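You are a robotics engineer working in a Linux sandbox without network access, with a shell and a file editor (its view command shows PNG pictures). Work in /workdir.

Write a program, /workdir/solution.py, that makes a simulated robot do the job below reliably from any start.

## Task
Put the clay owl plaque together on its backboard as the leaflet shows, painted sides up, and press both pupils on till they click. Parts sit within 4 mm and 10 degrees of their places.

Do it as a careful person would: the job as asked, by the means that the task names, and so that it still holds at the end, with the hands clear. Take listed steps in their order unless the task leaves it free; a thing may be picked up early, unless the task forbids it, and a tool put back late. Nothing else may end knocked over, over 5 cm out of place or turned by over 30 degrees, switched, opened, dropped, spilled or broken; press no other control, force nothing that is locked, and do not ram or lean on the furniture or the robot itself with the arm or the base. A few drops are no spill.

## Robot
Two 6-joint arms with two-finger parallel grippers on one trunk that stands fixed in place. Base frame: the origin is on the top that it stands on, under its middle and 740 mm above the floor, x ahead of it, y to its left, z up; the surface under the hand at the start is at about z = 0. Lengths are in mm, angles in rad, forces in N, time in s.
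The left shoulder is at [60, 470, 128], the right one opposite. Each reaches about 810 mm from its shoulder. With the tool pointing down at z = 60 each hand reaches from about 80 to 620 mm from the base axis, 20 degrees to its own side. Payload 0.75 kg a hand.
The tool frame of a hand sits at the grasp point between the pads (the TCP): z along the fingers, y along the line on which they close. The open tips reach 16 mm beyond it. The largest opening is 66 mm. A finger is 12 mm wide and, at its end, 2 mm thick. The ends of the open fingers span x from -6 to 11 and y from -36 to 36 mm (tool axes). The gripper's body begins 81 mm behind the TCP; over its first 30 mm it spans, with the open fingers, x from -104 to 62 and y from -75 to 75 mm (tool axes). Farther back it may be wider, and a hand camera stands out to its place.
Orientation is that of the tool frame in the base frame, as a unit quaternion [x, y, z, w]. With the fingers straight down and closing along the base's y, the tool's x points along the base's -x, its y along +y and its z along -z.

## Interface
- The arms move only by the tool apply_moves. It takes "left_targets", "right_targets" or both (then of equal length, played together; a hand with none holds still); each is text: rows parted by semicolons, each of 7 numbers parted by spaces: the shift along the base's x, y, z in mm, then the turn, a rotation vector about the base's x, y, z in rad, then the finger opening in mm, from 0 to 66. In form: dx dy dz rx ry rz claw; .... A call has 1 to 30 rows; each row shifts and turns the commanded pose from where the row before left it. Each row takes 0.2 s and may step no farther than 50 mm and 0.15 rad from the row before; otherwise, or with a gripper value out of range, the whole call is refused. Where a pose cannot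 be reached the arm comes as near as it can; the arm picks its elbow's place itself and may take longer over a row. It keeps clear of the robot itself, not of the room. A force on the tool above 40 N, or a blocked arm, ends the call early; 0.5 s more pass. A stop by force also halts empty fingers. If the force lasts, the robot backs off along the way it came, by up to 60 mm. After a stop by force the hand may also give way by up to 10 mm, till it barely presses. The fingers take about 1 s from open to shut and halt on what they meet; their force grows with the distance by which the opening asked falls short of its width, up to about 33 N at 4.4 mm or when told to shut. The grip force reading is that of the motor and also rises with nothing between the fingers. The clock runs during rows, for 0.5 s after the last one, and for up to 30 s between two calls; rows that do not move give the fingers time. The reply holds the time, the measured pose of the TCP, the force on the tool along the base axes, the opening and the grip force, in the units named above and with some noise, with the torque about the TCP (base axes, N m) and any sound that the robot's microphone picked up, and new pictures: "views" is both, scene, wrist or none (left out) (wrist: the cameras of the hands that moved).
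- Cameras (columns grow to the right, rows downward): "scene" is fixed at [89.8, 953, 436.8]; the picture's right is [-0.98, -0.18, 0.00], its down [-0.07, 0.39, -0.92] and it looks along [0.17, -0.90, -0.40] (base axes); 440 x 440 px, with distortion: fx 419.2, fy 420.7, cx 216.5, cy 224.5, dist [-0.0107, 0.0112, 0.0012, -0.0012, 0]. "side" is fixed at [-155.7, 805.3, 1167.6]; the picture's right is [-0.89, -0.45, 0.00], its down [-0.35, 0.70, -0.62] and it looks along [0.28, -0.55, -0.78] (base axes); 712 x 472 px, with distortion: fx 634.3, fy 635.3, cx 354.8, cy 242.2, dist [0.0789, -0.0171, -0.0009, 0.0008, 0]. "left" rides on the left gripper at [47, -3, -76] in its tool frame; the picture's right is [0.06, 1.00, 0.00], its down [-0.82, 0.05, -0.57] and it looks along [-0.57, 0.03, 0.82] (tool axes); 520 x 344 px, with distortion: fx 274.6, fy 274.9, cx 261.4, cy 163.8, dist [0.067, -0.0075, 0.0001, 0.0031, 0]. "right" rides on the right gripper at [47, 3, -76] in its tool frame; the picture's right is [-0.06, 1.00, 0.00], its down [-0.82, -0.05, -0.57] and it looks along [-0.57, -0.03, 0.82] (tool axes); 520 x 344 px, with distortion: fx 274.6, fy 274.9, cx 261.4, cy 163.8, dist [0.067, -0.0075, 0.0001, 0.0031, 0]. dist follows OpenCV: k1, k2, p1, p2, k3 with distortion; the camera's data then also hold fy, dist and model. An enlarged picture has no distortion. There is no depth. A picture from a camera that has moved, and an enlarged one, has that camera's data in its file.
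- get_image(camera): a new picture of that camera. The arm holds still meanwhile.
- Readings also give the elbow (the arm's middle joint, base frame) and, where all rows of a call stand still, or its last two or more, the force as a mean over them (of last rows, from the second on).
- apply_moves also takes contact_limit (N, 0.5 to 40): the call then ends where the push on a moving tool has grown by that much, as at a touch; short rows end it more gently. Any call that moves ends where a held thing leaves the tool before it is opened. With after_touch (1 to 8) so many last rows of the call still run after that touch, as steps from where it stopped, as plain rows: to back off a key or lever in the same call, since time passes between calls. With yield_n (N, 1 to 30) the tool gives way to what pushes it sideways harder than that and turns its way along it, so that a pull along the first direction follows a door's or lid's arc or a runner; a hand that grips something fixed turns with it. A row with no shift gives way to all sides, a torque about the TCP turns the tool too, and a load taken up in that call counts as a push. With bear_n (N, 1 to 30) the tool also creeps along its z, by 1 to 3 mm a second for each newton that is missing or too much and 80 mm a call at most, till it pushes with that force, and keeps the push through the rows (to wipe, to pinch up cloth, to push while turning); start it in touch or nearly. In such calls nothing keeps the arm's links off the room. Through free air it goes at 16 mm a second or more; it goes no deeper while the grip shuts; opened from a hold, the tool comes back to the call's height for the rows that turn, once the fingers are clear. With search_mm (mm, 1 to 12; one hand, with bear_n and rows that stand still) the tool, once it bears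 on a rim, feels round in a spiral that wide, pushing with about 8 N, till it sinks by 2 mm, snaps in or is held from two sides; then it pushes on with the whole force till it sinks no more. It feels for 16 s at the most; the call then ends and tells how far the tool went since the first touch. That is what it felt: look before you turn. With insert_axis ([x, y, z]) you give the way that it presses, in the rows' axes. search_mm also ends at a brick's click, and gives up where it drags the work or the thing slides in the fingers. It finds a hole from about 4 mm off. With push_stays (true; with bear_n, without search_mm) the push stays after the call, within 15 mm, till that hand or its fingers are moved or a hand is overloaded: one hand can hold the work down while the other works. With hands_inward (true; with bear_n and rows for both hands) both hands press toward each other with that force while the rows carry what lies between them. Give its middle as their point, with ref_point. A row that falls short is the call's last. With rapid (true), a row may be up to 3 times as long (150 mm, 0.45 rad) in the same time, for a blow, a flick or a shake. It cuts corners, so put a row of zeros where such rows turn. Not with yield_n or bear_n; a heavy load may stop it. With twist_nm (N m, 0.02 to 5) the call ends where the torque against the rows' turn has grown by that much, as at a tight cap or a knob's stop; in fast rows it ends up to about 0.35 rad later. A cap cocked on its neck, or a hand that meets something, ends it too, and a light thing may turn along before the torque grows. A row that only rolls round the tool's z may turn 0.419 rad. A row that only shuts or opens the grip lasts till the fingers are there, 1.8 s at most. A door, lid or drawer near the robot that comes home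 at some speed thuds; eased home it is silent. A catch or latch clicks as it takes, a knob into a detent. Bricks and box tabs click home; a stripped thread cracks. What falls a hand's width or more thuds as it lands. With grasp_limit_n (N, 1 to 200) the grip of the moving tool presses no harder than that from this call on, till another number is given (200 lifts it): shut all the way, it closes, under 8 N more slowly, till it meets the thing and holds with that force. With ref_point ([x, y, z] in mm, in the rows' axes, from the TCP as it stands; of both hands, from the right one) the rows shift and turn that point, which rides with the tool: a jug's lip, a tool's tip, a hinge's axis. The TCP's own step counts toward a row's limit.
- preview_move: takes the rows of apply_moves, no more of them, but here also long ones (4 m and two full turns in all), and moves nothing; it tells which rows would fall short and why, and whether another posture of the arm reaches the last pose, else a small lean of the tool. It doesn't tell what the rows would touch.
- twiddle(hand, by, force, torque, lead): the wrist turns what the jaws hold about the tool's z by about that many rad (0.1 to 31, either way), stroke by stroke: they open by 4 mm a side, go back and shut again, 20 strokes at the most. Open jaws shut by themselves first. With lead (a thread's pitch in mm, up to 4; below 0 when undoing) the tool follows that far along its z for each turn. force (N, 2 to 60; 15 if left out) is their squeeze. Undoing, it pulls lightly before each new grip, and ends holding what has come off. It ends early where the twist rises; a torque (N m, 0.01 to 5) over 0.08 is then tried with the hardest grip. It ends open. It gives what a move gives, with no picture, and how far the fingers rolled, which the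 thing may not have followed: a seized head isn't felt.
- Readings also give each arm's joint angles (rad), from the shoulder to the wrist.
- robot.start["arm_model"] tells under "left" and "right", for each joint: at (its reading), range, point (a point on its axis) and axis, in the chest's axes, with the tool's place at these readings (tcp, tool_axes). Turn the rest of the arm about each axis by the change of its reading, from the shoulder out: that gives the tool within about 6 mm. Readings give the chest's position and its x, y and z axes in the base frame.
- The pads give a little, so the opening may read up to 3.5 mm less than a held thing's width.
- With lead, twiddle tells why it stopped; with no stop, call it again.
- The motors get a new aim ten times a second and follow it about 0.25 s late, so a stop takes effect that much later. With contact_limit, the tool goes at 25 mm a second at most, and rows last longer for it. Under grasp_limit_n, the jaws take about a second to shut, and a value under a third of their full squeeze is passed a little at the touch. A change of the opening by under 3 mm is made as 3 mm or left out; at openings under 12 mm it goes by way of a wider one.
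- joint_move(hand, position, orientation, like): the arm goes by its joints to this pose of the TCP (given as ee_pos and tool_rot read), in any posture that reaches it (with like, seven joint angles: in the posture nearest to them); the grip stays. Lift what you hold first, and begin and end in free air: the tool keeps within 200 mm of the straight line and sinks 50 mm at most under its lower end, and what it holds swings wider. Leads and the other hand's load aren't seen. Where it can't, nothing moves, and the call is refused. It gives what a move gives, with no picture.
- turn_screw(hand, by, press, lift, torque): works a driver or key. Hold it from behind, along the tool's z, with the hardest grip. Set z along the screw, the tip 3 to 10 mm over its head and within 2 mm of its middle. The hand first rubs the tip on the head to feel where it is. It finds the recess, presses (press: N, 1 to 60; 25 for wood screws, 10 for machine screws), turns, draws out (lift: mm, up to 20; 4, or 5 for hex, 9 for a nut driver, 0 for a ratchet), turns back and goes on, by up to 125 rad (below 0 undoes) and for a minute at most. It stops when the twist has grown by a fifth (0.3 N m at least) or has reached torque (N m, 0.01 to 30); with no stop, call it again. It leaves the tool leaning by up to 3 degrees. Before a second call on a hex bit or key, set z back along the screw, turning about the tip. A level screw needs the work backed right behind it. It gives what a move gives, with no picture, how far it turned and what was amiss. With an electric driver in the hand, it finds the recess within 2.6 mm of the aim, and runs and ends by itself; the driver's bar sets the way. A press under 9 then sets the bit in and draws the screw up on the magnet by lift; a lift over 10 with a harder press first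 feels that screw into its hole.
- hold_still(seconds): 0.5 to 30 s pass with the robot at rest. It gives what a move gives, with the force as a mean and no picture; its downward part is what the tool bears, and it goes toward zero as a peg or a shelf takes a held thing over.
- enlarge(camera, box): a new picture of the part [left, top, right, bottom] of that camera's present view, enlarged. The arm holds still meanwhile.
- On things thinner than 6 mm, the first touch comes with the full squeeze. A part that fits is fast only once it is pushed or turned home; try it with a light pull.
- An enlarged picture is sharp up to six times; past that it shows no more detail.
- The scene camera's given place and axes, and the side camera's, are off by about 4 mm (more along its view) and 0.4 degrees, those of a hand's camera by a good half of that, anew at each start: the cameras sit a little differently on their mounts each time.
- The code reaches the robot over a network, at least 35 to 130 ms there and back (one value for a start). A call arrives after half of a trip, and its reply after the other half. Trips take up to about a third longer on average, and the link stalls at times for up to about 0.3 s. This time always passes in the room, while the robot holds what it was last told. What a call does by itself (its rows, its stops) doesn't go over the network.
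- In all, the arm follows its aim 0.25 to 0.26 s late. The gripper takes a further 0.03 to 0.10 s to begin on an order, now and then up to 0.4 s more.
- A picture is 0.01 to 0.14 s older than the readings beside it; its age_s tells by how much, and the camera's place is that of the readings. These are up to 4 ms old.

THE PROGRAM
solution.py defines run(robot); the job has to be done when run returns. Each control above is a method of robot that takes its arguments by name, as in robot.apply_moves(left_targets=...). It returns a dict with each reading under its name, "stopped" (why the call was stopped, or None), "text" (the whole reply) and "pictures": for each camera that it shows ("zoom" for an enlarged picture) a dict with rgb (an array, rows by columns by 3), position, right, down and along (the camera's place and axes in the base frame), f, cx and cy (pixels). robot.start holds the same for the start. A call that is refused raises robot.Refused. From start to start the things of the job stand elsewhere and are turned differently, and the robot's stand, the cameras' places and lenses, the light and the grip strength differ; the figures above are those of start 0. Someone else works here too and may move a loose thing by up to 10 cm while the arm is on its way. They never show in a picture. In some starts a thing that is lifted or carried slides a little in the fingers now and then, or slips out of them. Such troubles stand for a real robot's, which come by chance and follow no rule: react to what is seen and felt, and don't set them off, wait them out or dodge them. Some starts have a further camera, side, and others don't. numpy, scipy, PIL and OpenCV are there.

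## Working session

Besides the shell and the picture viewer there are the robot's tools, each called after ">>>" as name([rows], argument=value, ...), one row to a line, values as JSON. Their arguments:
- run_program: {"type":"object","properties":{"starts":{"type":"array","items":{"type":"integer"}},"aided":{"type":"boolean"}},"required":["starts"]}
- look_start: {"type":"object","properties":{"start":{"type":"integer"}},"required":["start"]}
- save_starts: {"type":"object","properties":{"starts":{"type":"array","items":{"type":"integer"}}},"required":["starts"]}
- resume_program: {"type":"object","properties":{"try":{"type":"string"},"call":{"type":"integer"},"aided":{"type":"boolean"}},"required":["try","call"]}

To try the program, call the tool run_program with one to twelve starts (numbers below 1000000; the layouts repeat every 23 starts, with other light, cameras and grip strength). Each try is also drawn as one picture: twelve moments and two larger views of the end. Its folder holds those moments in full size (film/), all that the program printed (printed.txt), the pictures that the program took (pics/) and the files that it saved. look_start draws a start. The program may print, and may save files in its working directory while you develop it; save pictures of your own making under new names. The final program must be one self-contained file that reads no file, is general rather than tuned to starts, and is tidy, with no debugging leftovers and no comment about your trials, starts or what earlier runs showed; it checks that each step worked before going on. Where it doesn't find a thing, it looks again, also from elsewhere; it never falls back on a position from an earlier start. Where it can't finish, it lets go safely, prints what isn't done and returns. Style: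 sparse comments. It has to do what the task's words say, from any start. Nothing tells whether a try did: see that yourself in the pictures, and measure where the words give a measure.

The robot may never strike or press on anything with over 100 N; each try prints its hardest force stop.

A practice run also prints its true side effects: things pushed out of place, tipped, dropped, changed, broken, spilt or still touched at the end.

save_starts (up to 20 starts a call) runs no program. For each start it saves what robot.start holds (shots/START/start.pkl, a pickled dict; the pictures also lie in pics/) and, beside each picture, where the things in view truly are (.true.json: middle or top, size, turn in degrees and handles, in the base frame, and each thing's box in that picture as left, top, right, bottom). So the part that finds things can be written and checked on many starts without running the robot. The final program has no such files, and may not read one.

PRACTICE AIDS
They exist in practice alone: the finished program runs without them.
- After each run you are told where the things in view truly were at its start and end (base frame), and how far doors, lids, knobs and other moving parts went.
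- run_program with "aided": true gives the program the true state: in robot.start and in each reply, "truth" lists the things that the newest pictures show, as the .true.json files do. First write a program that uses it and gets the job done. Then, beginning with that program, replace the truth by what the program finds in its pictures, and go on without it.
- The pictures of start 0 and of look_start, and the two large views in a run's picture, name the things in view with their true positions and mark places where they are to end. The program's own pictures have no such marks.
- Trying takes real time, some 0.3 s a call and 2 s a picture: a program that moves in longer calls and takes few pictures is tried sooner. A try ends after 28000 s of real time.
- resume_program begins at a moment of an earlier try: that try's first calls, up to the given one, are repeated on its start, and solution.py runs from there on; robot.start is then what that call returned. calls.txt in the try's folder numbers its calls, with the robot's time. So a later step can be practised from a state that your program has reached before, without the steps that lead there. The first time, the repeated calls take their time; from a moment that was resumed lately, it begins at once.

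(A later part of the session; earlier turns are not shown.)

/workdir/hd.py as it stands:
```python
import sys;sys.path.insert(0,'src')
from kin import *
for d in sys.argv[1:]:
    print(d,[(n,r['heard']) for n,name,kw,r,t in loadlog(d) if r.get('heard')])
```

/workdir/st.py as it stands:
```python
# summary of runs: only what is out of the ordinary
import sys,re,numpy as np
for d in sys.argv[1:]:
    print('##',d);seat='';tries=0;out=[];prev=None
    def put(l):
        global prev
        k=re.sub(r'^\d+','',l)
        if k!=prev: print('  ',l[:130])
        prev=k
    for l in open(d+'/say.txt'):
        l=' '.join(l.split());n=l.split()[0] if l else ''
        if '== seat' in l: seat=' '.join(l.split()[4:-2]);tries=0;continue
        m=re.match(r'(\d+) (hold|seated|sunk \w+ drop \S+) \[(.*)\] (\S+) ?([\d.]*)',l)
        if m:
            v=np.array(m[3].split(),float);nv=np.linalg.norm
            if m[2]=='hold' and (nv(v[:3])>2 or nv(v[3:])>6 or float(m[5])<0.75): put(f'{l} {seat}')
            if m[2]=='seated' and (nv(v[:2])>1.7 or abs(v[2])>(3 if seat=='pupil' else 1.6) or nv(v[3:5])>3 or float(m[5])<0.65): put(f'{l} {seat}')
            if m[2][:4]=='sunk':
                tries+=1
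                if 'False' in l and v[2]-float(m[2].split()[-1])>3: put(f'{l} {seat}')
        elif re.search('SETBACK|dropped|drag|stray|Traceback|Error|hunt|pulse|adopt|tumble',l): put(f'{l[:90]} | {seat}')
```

>>> run_program(starts=[18,41,35,36,37,38])

```text
start 18: the program ran to its end; ended at 1474 s after 873 calls; force stops 0; side effects: none; picture: runs/037_start18/film.png
truly, at the start (base frame, mm): plaque backboard middle [309.0, 44.0, 26.0], turned -84.0 degrees; long breast piece middle [228.0, 197.0, 5.0], turned -90.0 degrees; medium breast piece middle [92.0, 89.0, 5.0], turned 28.0 degrees; short breast piece middle [123.0, -159.0, 5.0], turned -75.0 degrees; long left wing middle [240.0, 517.0, 5.0], turned 58.0 degrees; medium left wing middle [172.0, 364.0, 5.0], turned 152.0 degrees; short left wing middle [365.0, 228.0, 5.0], turned -110.0 degrees; long right wing middle [236.0, -150.0, 5.0], turned -151.0 degrees; medium right wing middle [47.0, -283.0, 5.0], turned -158.0 degrees; short right wing middle [346.0, -448.0, 5.0], turned -24.0 degrees; owl head middle [484.0, 372.0, 5.0], turned 87.0 degrees; owl face middle [362.0, -144.0, 10.0], turned 76.0 degrees; owl beak middle [449.0, -278.0, 7.0], turned 72.0 degrees; eye ring middle [274.0, -305.0, 5.0], turned 107.0 degrees; eye ring middle [148.0, -293.0, 5.0], turned -169.0 degrees; clay branch middle [384.0, 368.0, 10.0], turned -103.0 degrees
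truly, at the end (base frame, mm): plaque backboard middle [308.0, 45.0, 26.0], turned -85.0 degrees; long breast piece middle [288.0, 42.0, 19.0], turned -84.0 degrees; medium breast piece middle [307.0, 46.0, 29.0], turned -86.0 degrees; short breast piece middle [326.0, 47.0, 39.0], turned -85.0 degrees; long left wing middle [292.0, 98.0, 19.0], turned -88.0 degrees; medium left wing middle [308.0, 98.0, 29.0], turned -86.0 degrees; short left wing middle [321.0, 99.0, 39.0], turned -85.0 degrees; long right wing middle [303.0, -9.0, 19.0], turned -81.0 degrees; medium right wing middle [317.0, -7.0, 29.0], turned -84.0 degrees; short right wing middle [332.0, -4.0, 39.0], turned -85.0 degrees; owl head middle [392.0, 54.0, 19.0], turned -85.0 degrees; owl face middle [383.0, 52.0, 34.0], turned -85.0 degrees; owl beak middle [368.0, 51.0, 41.0], turned -85.0 degrees; eye ring middle [389.0, 29.0, 39.0], turned 4.0 degrees; eye ring middle [384.0, 76.0, 39.0], turned 95.0 degrees; clay branch middle [214.0, 36.0, 24.0], turned -85.0 degrees
The owl is put together and both pupils have clicked.

start 41: the program ran to its end; ended at 1202 s after 728 calls; force stops 0; side effects: none; picture: runs/037_start41/film.png
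truly, at the start (base frame, mm): plaque backboard middle [309.0, 44.0, 26.0], turned -84.0 degrees; long breast piece middle [228.0, 197.0, 5.0], turned -90.0 degrees; medium breast piece middle [92.0, 89.0, 5.0], turned 28.0 degrees; short breast piece middle [123.0, -159.0, 5.0], turned -75.0 degrees; long left wing middle [240.0, 517.0, 5.0], turned 58.0 degrees; medium left wing middle [172.0, 364.0, 5.0], turned 152.0 degrees; short left wing middle [365.0, 228.0, 5.0], turned -110.0 degrees; long right wing middle [236.0, -150.0, 5.0], turned -151.0 degrees; medium right wing middle [47.0, -283.0, 5.0], turned -158.0 degrees; short right wing middle [346.0, -448.0, 5.0], turned -24.0 degrees; owl head middle [484.0, 372.0, 5.0], turned 87.0 degrees; owl face middle [362.0, -144.0, 10.0], turned 76.0 degrees; owl beak middle [449.0, -278.0, 7.0], turned 72.0 degrees; eye ring middle [274.0, -305.0, 5.0], turned 107.0 degrees; eye ring middle [148.0, -293.0, 5.0], turned -169.0 degrees; clay branch middle [384.0, 368.0, 10.0], turned -103.0 degrees
truly, at the end (base frame, mm): plaque backboard middle [309.0, 45.0, 26.0], turned -84.0 degrees; long breast piece middle [289.0, 43.0, 19.0], turned -84.0 degrees; medium breast piece middle [308.0, 45.0, 29.0], turned -84.0 degrees; short breast piece middle [328.0, 47.0, 39.0], turned -84.0 degrees; long left wing middle [294.0, 98.0, 19.0], turned -87.0 degrees; medium left wing middle [309.0, 98.0, 29.0], turned -87.0 degrees; short left wing middle [322.0, 99.0, 39.0], turned -84.0 degrees; long right wing middle [305.0, -10.0, 19.0], turned -81.0 degrees; medium right wing middle [320.0, -7.0, 29.0], turned -84.0 degrees; short right wing middle [334.0, -4.0, 39.0], turned -84.0 degrees; owl head middle [393.0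, 54.0, 19.0], turned -84.0 degrees; owl face middle [383.0, 52.0, 34.0], turned -84.0 degrees; owl beak middle [369.0, 50.0, 41.0], turned -84.0 degrees; eye ring middle [390.0, 29.0, 39.0], turned 7.0 degrees; eye ring middle [384.0, 77.0, 39.0], turned 75.0 degrees; clay branch middle [215.0, 34.0, 24.0], turned -84.0 degrees
The owl is put together and both pupils have clicked.

start 35: the program ran to its end; ended at 1170 s after 718 calls; force stops 1, the hardest at 40 N; side effects: none; picture: runs/037_start35/film.png
truly, at the start (base frame, mm): plaque backboard middle [335.0, -60.0, 26.0], turned -90.0 degrees; long breast piece middle [261.0, 149.0, 5.0], turned -102.0 degrees; medium breast piece middle [394.0, 89.0, 5.0], turned -95.0 degrees; short breast piece middle [380.0, -263.0, 5.0], turned -92.0 degrees; long left wing middle [238.0, 404.0, 5.0], turned -85.0 degrees; medium left wing middle [168.0, 293.0, 5.0], turned -73.0 degrees; short left wing middle [498.0, 102.0, 5.0], turned -83.0 degrees; long right wing middle [559.0, -413.0, 5.0], turned -15.0 degrees; medium right wing middle [476.0, -443.0, 5.0], turned -4.0 degrees; short right wing middle [298.0, -230.0, 5.0], turned -80.0 degrees; owl head middle [470.0, 219.0, 5.0], turned 102.0 degrees; owl face middle [477.0, -235.0, 10.0], turned -77.0 degrees; owl beak middle [174.0, -340.0, 7.0], turned 118.0 degrees; eye ring middle [216.0, -467.0, 5.0], turned -79.0 degrees; eye ring middle [121.0, -116.0, 5.0], turned -16.0 degrees; clay branch middle [376.0, 248.0, 10.0], turned -90.0 degrees
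truly, at the end (base frame, mm): plaque backboard middle [335.0, -59.0, 26.0], turned -90.0 degrees; long breast piece middle [315.0, -60.0, 19.0], turned -89.0 degrees; medium breast piece middle [334.0, -58.0, 29.0], turned -90.0 degrees; short breast piece middle [354.0, -59.0, 39.0], turned -90.0 degrees; long left wing middle [325.0, -5.0, 19.0], turned -94.0 degrees; medium left wing middle [340.0, -6.0, 29.0], turned -94.0 degrees; short left wing middle [354.0, -7.0, 39.0], turned -90.0 degrees; long right wing middle [325.0, -112.0, 19.0], turned -89.0 degrees; medium right wing middle [340.0, -111.0, 29.0], turned -90.0 degrees; short right wing middle [354.0, -112.0, 39.0], turned -90.0 degrees; owl head middle [420.0, -59.0, 19.0], turned -90.0 degrees; owl face middle [410.0, -60.0, 34.0], turned -90.0 degrees; owl beak middle [395.0, -60.0, 41.0], turned -90.0 degrees; eye ring middle [414.0, -36.0, 39.0], turned 175.0 degrees; eye ring middle [414.0, -84.0, 39.0], turned -89.0 degrees; clay branch middle [241.0, -59.0, 24.0], turned -90.0 degrees
The owl is put together and both pupils have clicked.

start 36: the program ran to its end; ended at 1205 s after 690 calls; force stops 0; side effects: none; picture: runs/037_start36/film.png
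truly, at the start (base frame, mm): plaque backboard middle [342.0, 38.0, 26.0], turned -89.0 degrees; long breast piece middle [269.0, 190.0, 5.0], turned -87.0 degrees; medium breast piece middle [478.0, 265.0, 5.0], turned -64.0 degrees; short breast piece middle [471.0, -124.0, 5.0], turned -171.0 degrees; long left wing middle [192.0, 302.0, 5.0], turned -36.0 degrees; medium left wing middle [300.0, 283.0, 5.0], turned -41.0 degrees; short left wing middle [132.0, 110.0, 5.0], turned 14.0 degrees; long right wing middle [269.0, -105.0, 5.0], turned -98.0 degrees; medium right wing middle [85.0, -214.0, 5.0], turned 135.0 degrees; short right wing middle [247.0, -175.0, 5.0], turned -84.0 degrees; owl head middle [513.0, 411.0, 5.0], turned 114.0 degrees; owl face middle [520.0, -241.0, 10.0], turned -66.0 degrees; owl beak middle [545.0, -393.0, 7.0], turned -30.0 degrees; eye ring middle [232.0, -372.0, 5.0], turned 173.0 degrees; eye ring middle [425.0, -276.0, 5.0], turned -175.0 degrees; clay branch middle [261.0, 543.0, 10.0], turned -16.0 degrees
truly, at the end (base frame, mm): plaque backboard middle [341.0, 40.0, 26.0], turned -88.0 degrees; long breast piece middle [322.0, 40.0, 19.0], turned -89.0 degrees; medium breast piece middle [340.0, 40.0, 29.0], turned -88.0 degrees; short breast piece middle [360.0, 40.0, 39.0], turned -88.0 degrees; long left wing middle [330.0, 93.0, 19.0], turned -92.0 degrees; medium left wing middle [345.0, 92.0, 29.0], turned -91.0 degrees; short left wing middle [358.0, 91.0, 39.0], turned -88.0 degrees; long right wing middle [333.0, -15.0, 19.0], turned -85.0 degrees; medium right wing middle [347.0, -13.0, 29.0], turned -88.0 degrees; short right wing middle [361.0, -12.0, 39.0], turned -86.0 degrees; owl head middle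 [426.0, 41.0, 19.0], turned -89.0 degrees; owl face middle [416.0, 41.0, 34.0], turned -89.0 degrees; owl beak middle [401.0, 41.0, 41.0], turned -89.0 degrees; eye ring middle [419.0, 65.0, 39.0], turned 61.0 degrees; eye ring middle [420.0, 18.0, 39.0], turned 94.0 degrees; clay branch middle [247.0, 36.0, 24.0], turned -88.0 degrees
The owl is put together and both pupils have clicked.

start 37: the program ran to its end; ended at 1252 s after 749 calls; force stops 2, the hardest at 51 N; side effects: none; picture: runs/037_start37/film.png
truly, at the start (base frame, mm): plaque backboard middle [335.0, -10.0, 26.0], turned -90.0 degrees; long breast piece middle [287.0, 140.0, 5.0], turned -83.0 degrees; medium breast piece middle [454.0, 147.0, 5.0], turned 103.0 degrees; short breast piece middle [302.0, -177.0, 5.0], turned -86.0 degrees; long left wing middle [76.0, 237.0, 5.0], turned 4.0 degrees; medium left wing middle [85.0, 4.0, 5.0], turned 5.0 degrees; short left wing middle [484.0, 348.0, 5.0], turned -174.0 degrees; long right wing middle [266.0, -274.0, 5.0], turned -85.0 degrees; medium right wing middle [267.0, -365.0, 5.0], turned -175.0 degrees; short right wing middle [437.0, -339.0, 5.0], turned 107.0 degrees; owl head middle [536.0, 255.0, 5.0], turned -13.0 degrees; owl face middle [507.0, -220.0, 10.0], turned -102.0 degrees; owl beak middle [367.0, -426.0, 7.0], turned 54.0 degrees; eye ring middle [158.0, -349.0, 5.0], turned 40.0 degrees; clay branch middle [379.0, 312.0, 10.0], turned -62.0 degrees; owl foot middle [556.0, -308.0, 5.0], turned 142.0 degrees
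truly, at the end (base frame, mm): plaque backboard middle [335.0, -10.0, 26.0], turned -90.0 degrees; long breast piece middle [315.0, -11.0, 19.0], turned -88.0 degrees; medium breast piece middle [335.0, -9.0, 29.0], turned -90.0 degrees; short breast piece middle [353.0, -10.0, 39.0], turned -90.0 degrees; long left wing middle [326.0, 44.0, 19.0], turned -94.0 degrees; medium left wing middle [341.0, 43.0, 29.0], turned -94.0 degrees; short left wing middle [354.0, 43.0, 39.0], turned -91.0 degrees; long right wing middle [325.0, -63.0, 19.0], turned -87.0 degrees; medium right wing middle [341.0, -63.0, 29.0], turned -87.0 degrees; short right wing middle [354.0, -62.0, 39.0], turned -89.0 degrees; owl head middle [420.0, -9.0, 19.0], turned -90.0 degrees; owl face middle [410.0, -9.0, 34.0], turned -91.0 degrees; owl beak middle [395.0, -10.0, 41.0], turned -91.0 degrees; eye ring middle [415.0, 15.0, 39.0], turned -141.0 degrees; eye ring middle [414.0, -34.0, 39.0], turned -175.0 degrees; clay branch middle [241.0, -9.0, 24.0], turned -90.0 degrees
The owl is put together and both pupils have clicked.

start 38: the program ran to its end; ended at 1201 s after 726 calls; force stops 0; side effects: none; picture: runs/037_start38/film.png
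truly, at the start (base frame, mm): plaque backboard middle [335.0, -10.0, 26.0], turned -90.0 degrees; long breast piece middle [111.0, 138.0, 5.0], turned -123.0 degrees; medium breast piece middle [326.0, 152.0, 5.0], turned 96.0 degrees; short breast piece middle [154.0, -355.0, 5.0], turned 60.0 degrees; long left wing middle [335.0, 419.0, 5.0], turned 1.0 degrees; medium left wing middle [120.0, 304.0, 5.0], turned -81.0 degrees; short left wing middle [252.0, 286.0, 5.0], turned 94.0 degrees; long right wing middle [156.0, -230.0, 5.0], turned -103.0 degrees; medium right wing middle [460.0, -187.0, 5.0], turned 105.0 degrees; short right wing middle [271.0, -238.0, 5.0], turned 91.0 degrees; owl head middle [549.0, 278.0, 5.0], turned 146.0 degrees; owl face middle [339.0, -459.0, 10.0], turned 132.0 degrees; owl beak middle [276.0, -355.0, 7.0], turned 65.0 degrees; eye ring middle [398.0, -263.0, 5.0], turned -146.0 degrees; eye ring middle [117.0, -44.0, 5.0], turned 118.0 degrees; clay branch middle [424.0, 307.0, 10.0], turned -88.0 degrees
truly, at the end (base frame, mm): plaque backboard middle [335.0, -10.0, 26.0], turned -90.0 degrees; long breast piece middle [316.0, -9.0, 19.0], turned -91.0 degrees; medium breast piece middle [335.0, -10.0, 29.0], turned -90.0 degrees; short breast piece middle [354.0, -10.0, 39.0], turned -89.0 degrees; long left wing middle [326.0, 44.0, 19.0], turned -94.0 degrees; medium left wing middle [341.0, 43.0, 29.0], turned -93.0 degrees; short left wing middle [355.0, 43.0, 39.0], turned -90.0 degrees; long right wing middle [326.0, -64.0, 19.0], turned -86.0 degrees; medium right wing middle [341.0, -62.0, 29.0], turned -89.0 degrees; short right wing middle [354.0, -62.0, 39.0], turned -90.0 degrees; owl head middle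 [420.0, -10.0, 19.0], turned -90.0 degrees; owl face middle [411.0, -10.0, 34.0], turned -90.0 degrees; owl beak middle [395.0, -10.0, 41.0], turned -90.0 degrees; eye ring middle [414.0, -34.0, 39.0], turned 118.0 degrees; eye ring middle [414.0, 14.0, 39.0], turned -138.0 degrees; clay branch middle [242.0, -10.0, 24.0], turned -90.0 degrees
The owl is put together and both pupils have clicked.
```

```bash
cd /workdir; cp -r src old/src_037; python3 final.py >/dev/null; cp solution.py old/final_037.py; python3 st.py runs/037_* | cut -c1-140; python3 hd.py runs/037_* | cut -c1-200
```

```text
## runs/037_start18
   193 drag medium left wing 3.8573251637235773 [ 5.24398682 -54.74943472 0. ] 0.248667281458 | medium left wing
   308 SETBACK it lies otherwise than planned for | foot
   335 sunk False drop 0.0 [-0.5 3.2 9.5 1.4 -0.5 0.1] 14.56 foot
   628 hold [ -1.4 0.1 -6.9 0.8 -40.8 0.6] 35 0.91 pupil
   648 sunk False drop 3.8 [ 0.3 1.1 11. 0.5 -0.6 0.2] 16.3 pupil
   649 hold [ 4.8 -0.3 5.6 0.5 51.9 0.3] 34 0.76 pupil
   670 sunk False drop 0.0 [ 0.2 1.5 6.2 1.7 -1. 0.2] 7.67 pupil
   676 sunk False drop 0.0 [ 0.5 1.5 7.1 -0.2 0.2 0.3] 6.75 pupil
   678 SETBACK it won't go on its pegs | pupil
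   698 sunk False drop 0.0 [-0.1 2.1 3.1 2.1 -1.4 0.1] 9.32 pupil
   732 sunk False drop 1.5 [-0.6 -0.6 9.9 0.6 -0. 0.1] 10.94 pupil
   746 sunk False drop 1.7 [-0.1 2.9 6.1 0.3 -0.1 -0.1] 10.67 pupil
   748 SETBACK it won't go on its pegs | pupil
   753 hold [ -2.8 -0.9 4.5 2.6 -13.6 0.3] 37 0.95 pupil
## runs/037_start35
   527 seated [-0.1 -0.5 -0.1 -1.2 -0.7 -0.1] 66 0.59 beak
   646 SETBACK stopped in row 2 (right hand): the force on the tool passed its limit at 40 N  | pupil
## runs/037_start36
   116 SETBACK it isn't where it was | long breast piece
   656 sunk False drop 0.0 [ 0.4 0.4 3.2 0.3 0.1 -0.3] 16.69 pupil
## runs/037_start37
   197 sunk False drop 9.2 [ 0.5 -1.2 35.8 0. -0.1 -0.1] 10.92 head
   221 drag medium left wing 3.8573251637235773 [ 47.64921626 -27.46911338 0. ] 0.99466912583 | medium left wing
   284 hold [ 2.5 -0.1 3.7 0.1 3. -0.2] 181 0.99 medium right wing
   533 hold [ -0.4 0.1 0.4 5.4 -1.2 -11. ] 45 0.98 beak
   670 SETBACK stopped in row 3 (right hand): the force on the tool passed its limit at 41 N  | pupil
   688 SETBACK stopped in row 3 (right hand): the force on the tool passed its limit at 51 N  | pupil
## runs/037_start38
   359 SETBACK it lies otherwise than planned for | foot
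   542 seated [-0.2 -0. -0. -0.1 -0.5 0. ] 65 0.57 beak
   697 SETBACK the hand won't settle over it | pupil
## runs/037_start41
   207 drag medium left wing 2.523991830390244 [ 20.30382275 -28.50885444 0. ] 0.248667281458 | medium left wing
   247 sunk False drop 0.0 [ 0.6 -0.4 18.3 0.4 0.1 -0. ] 12.6 medium left wing
   364 SETBACK it lies otherwise than planned for | foot
   573 sunk False drop 0.0 [ 2. 1.2 17.7 0.4 -0.1 -0.2] 15.07 eye ring
runs/037_start18 [(819, 'snap'), (863, 'snap')]
runs/037_start35 [(666, 'snap'), (709, 'snap')]
runs/037_start36 [(626, 'snap'), (680, 'snap')]
runs/037_start37 [(688, 'snap'), (740, 'snap')]
runs/037_start38 [(654, 'snap'), (716, 'snap')]
runs/037_start41 [(673, 'snap'), (718, 'snap')]
```

```bash
cd /workdir && python3 final.py && diff solution.py old/final_037.py && echo same; wc solution.py; ls runs | tail -20
```

```text
2026 lines; long: []
unused defs []
unused attrs set()
unused globals set()
undefined set()
same
  2025  12647 100530 solution.py
033_start54
033_start69
034_start12
034_start13
034_start14
034_start15
034_start16
034_start17
035_start18
035_start19
035_start20
035_start21
035_start22
036_start18
037_start18
037_start35
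037_start36
037_start37
037_start38
037_start41
```

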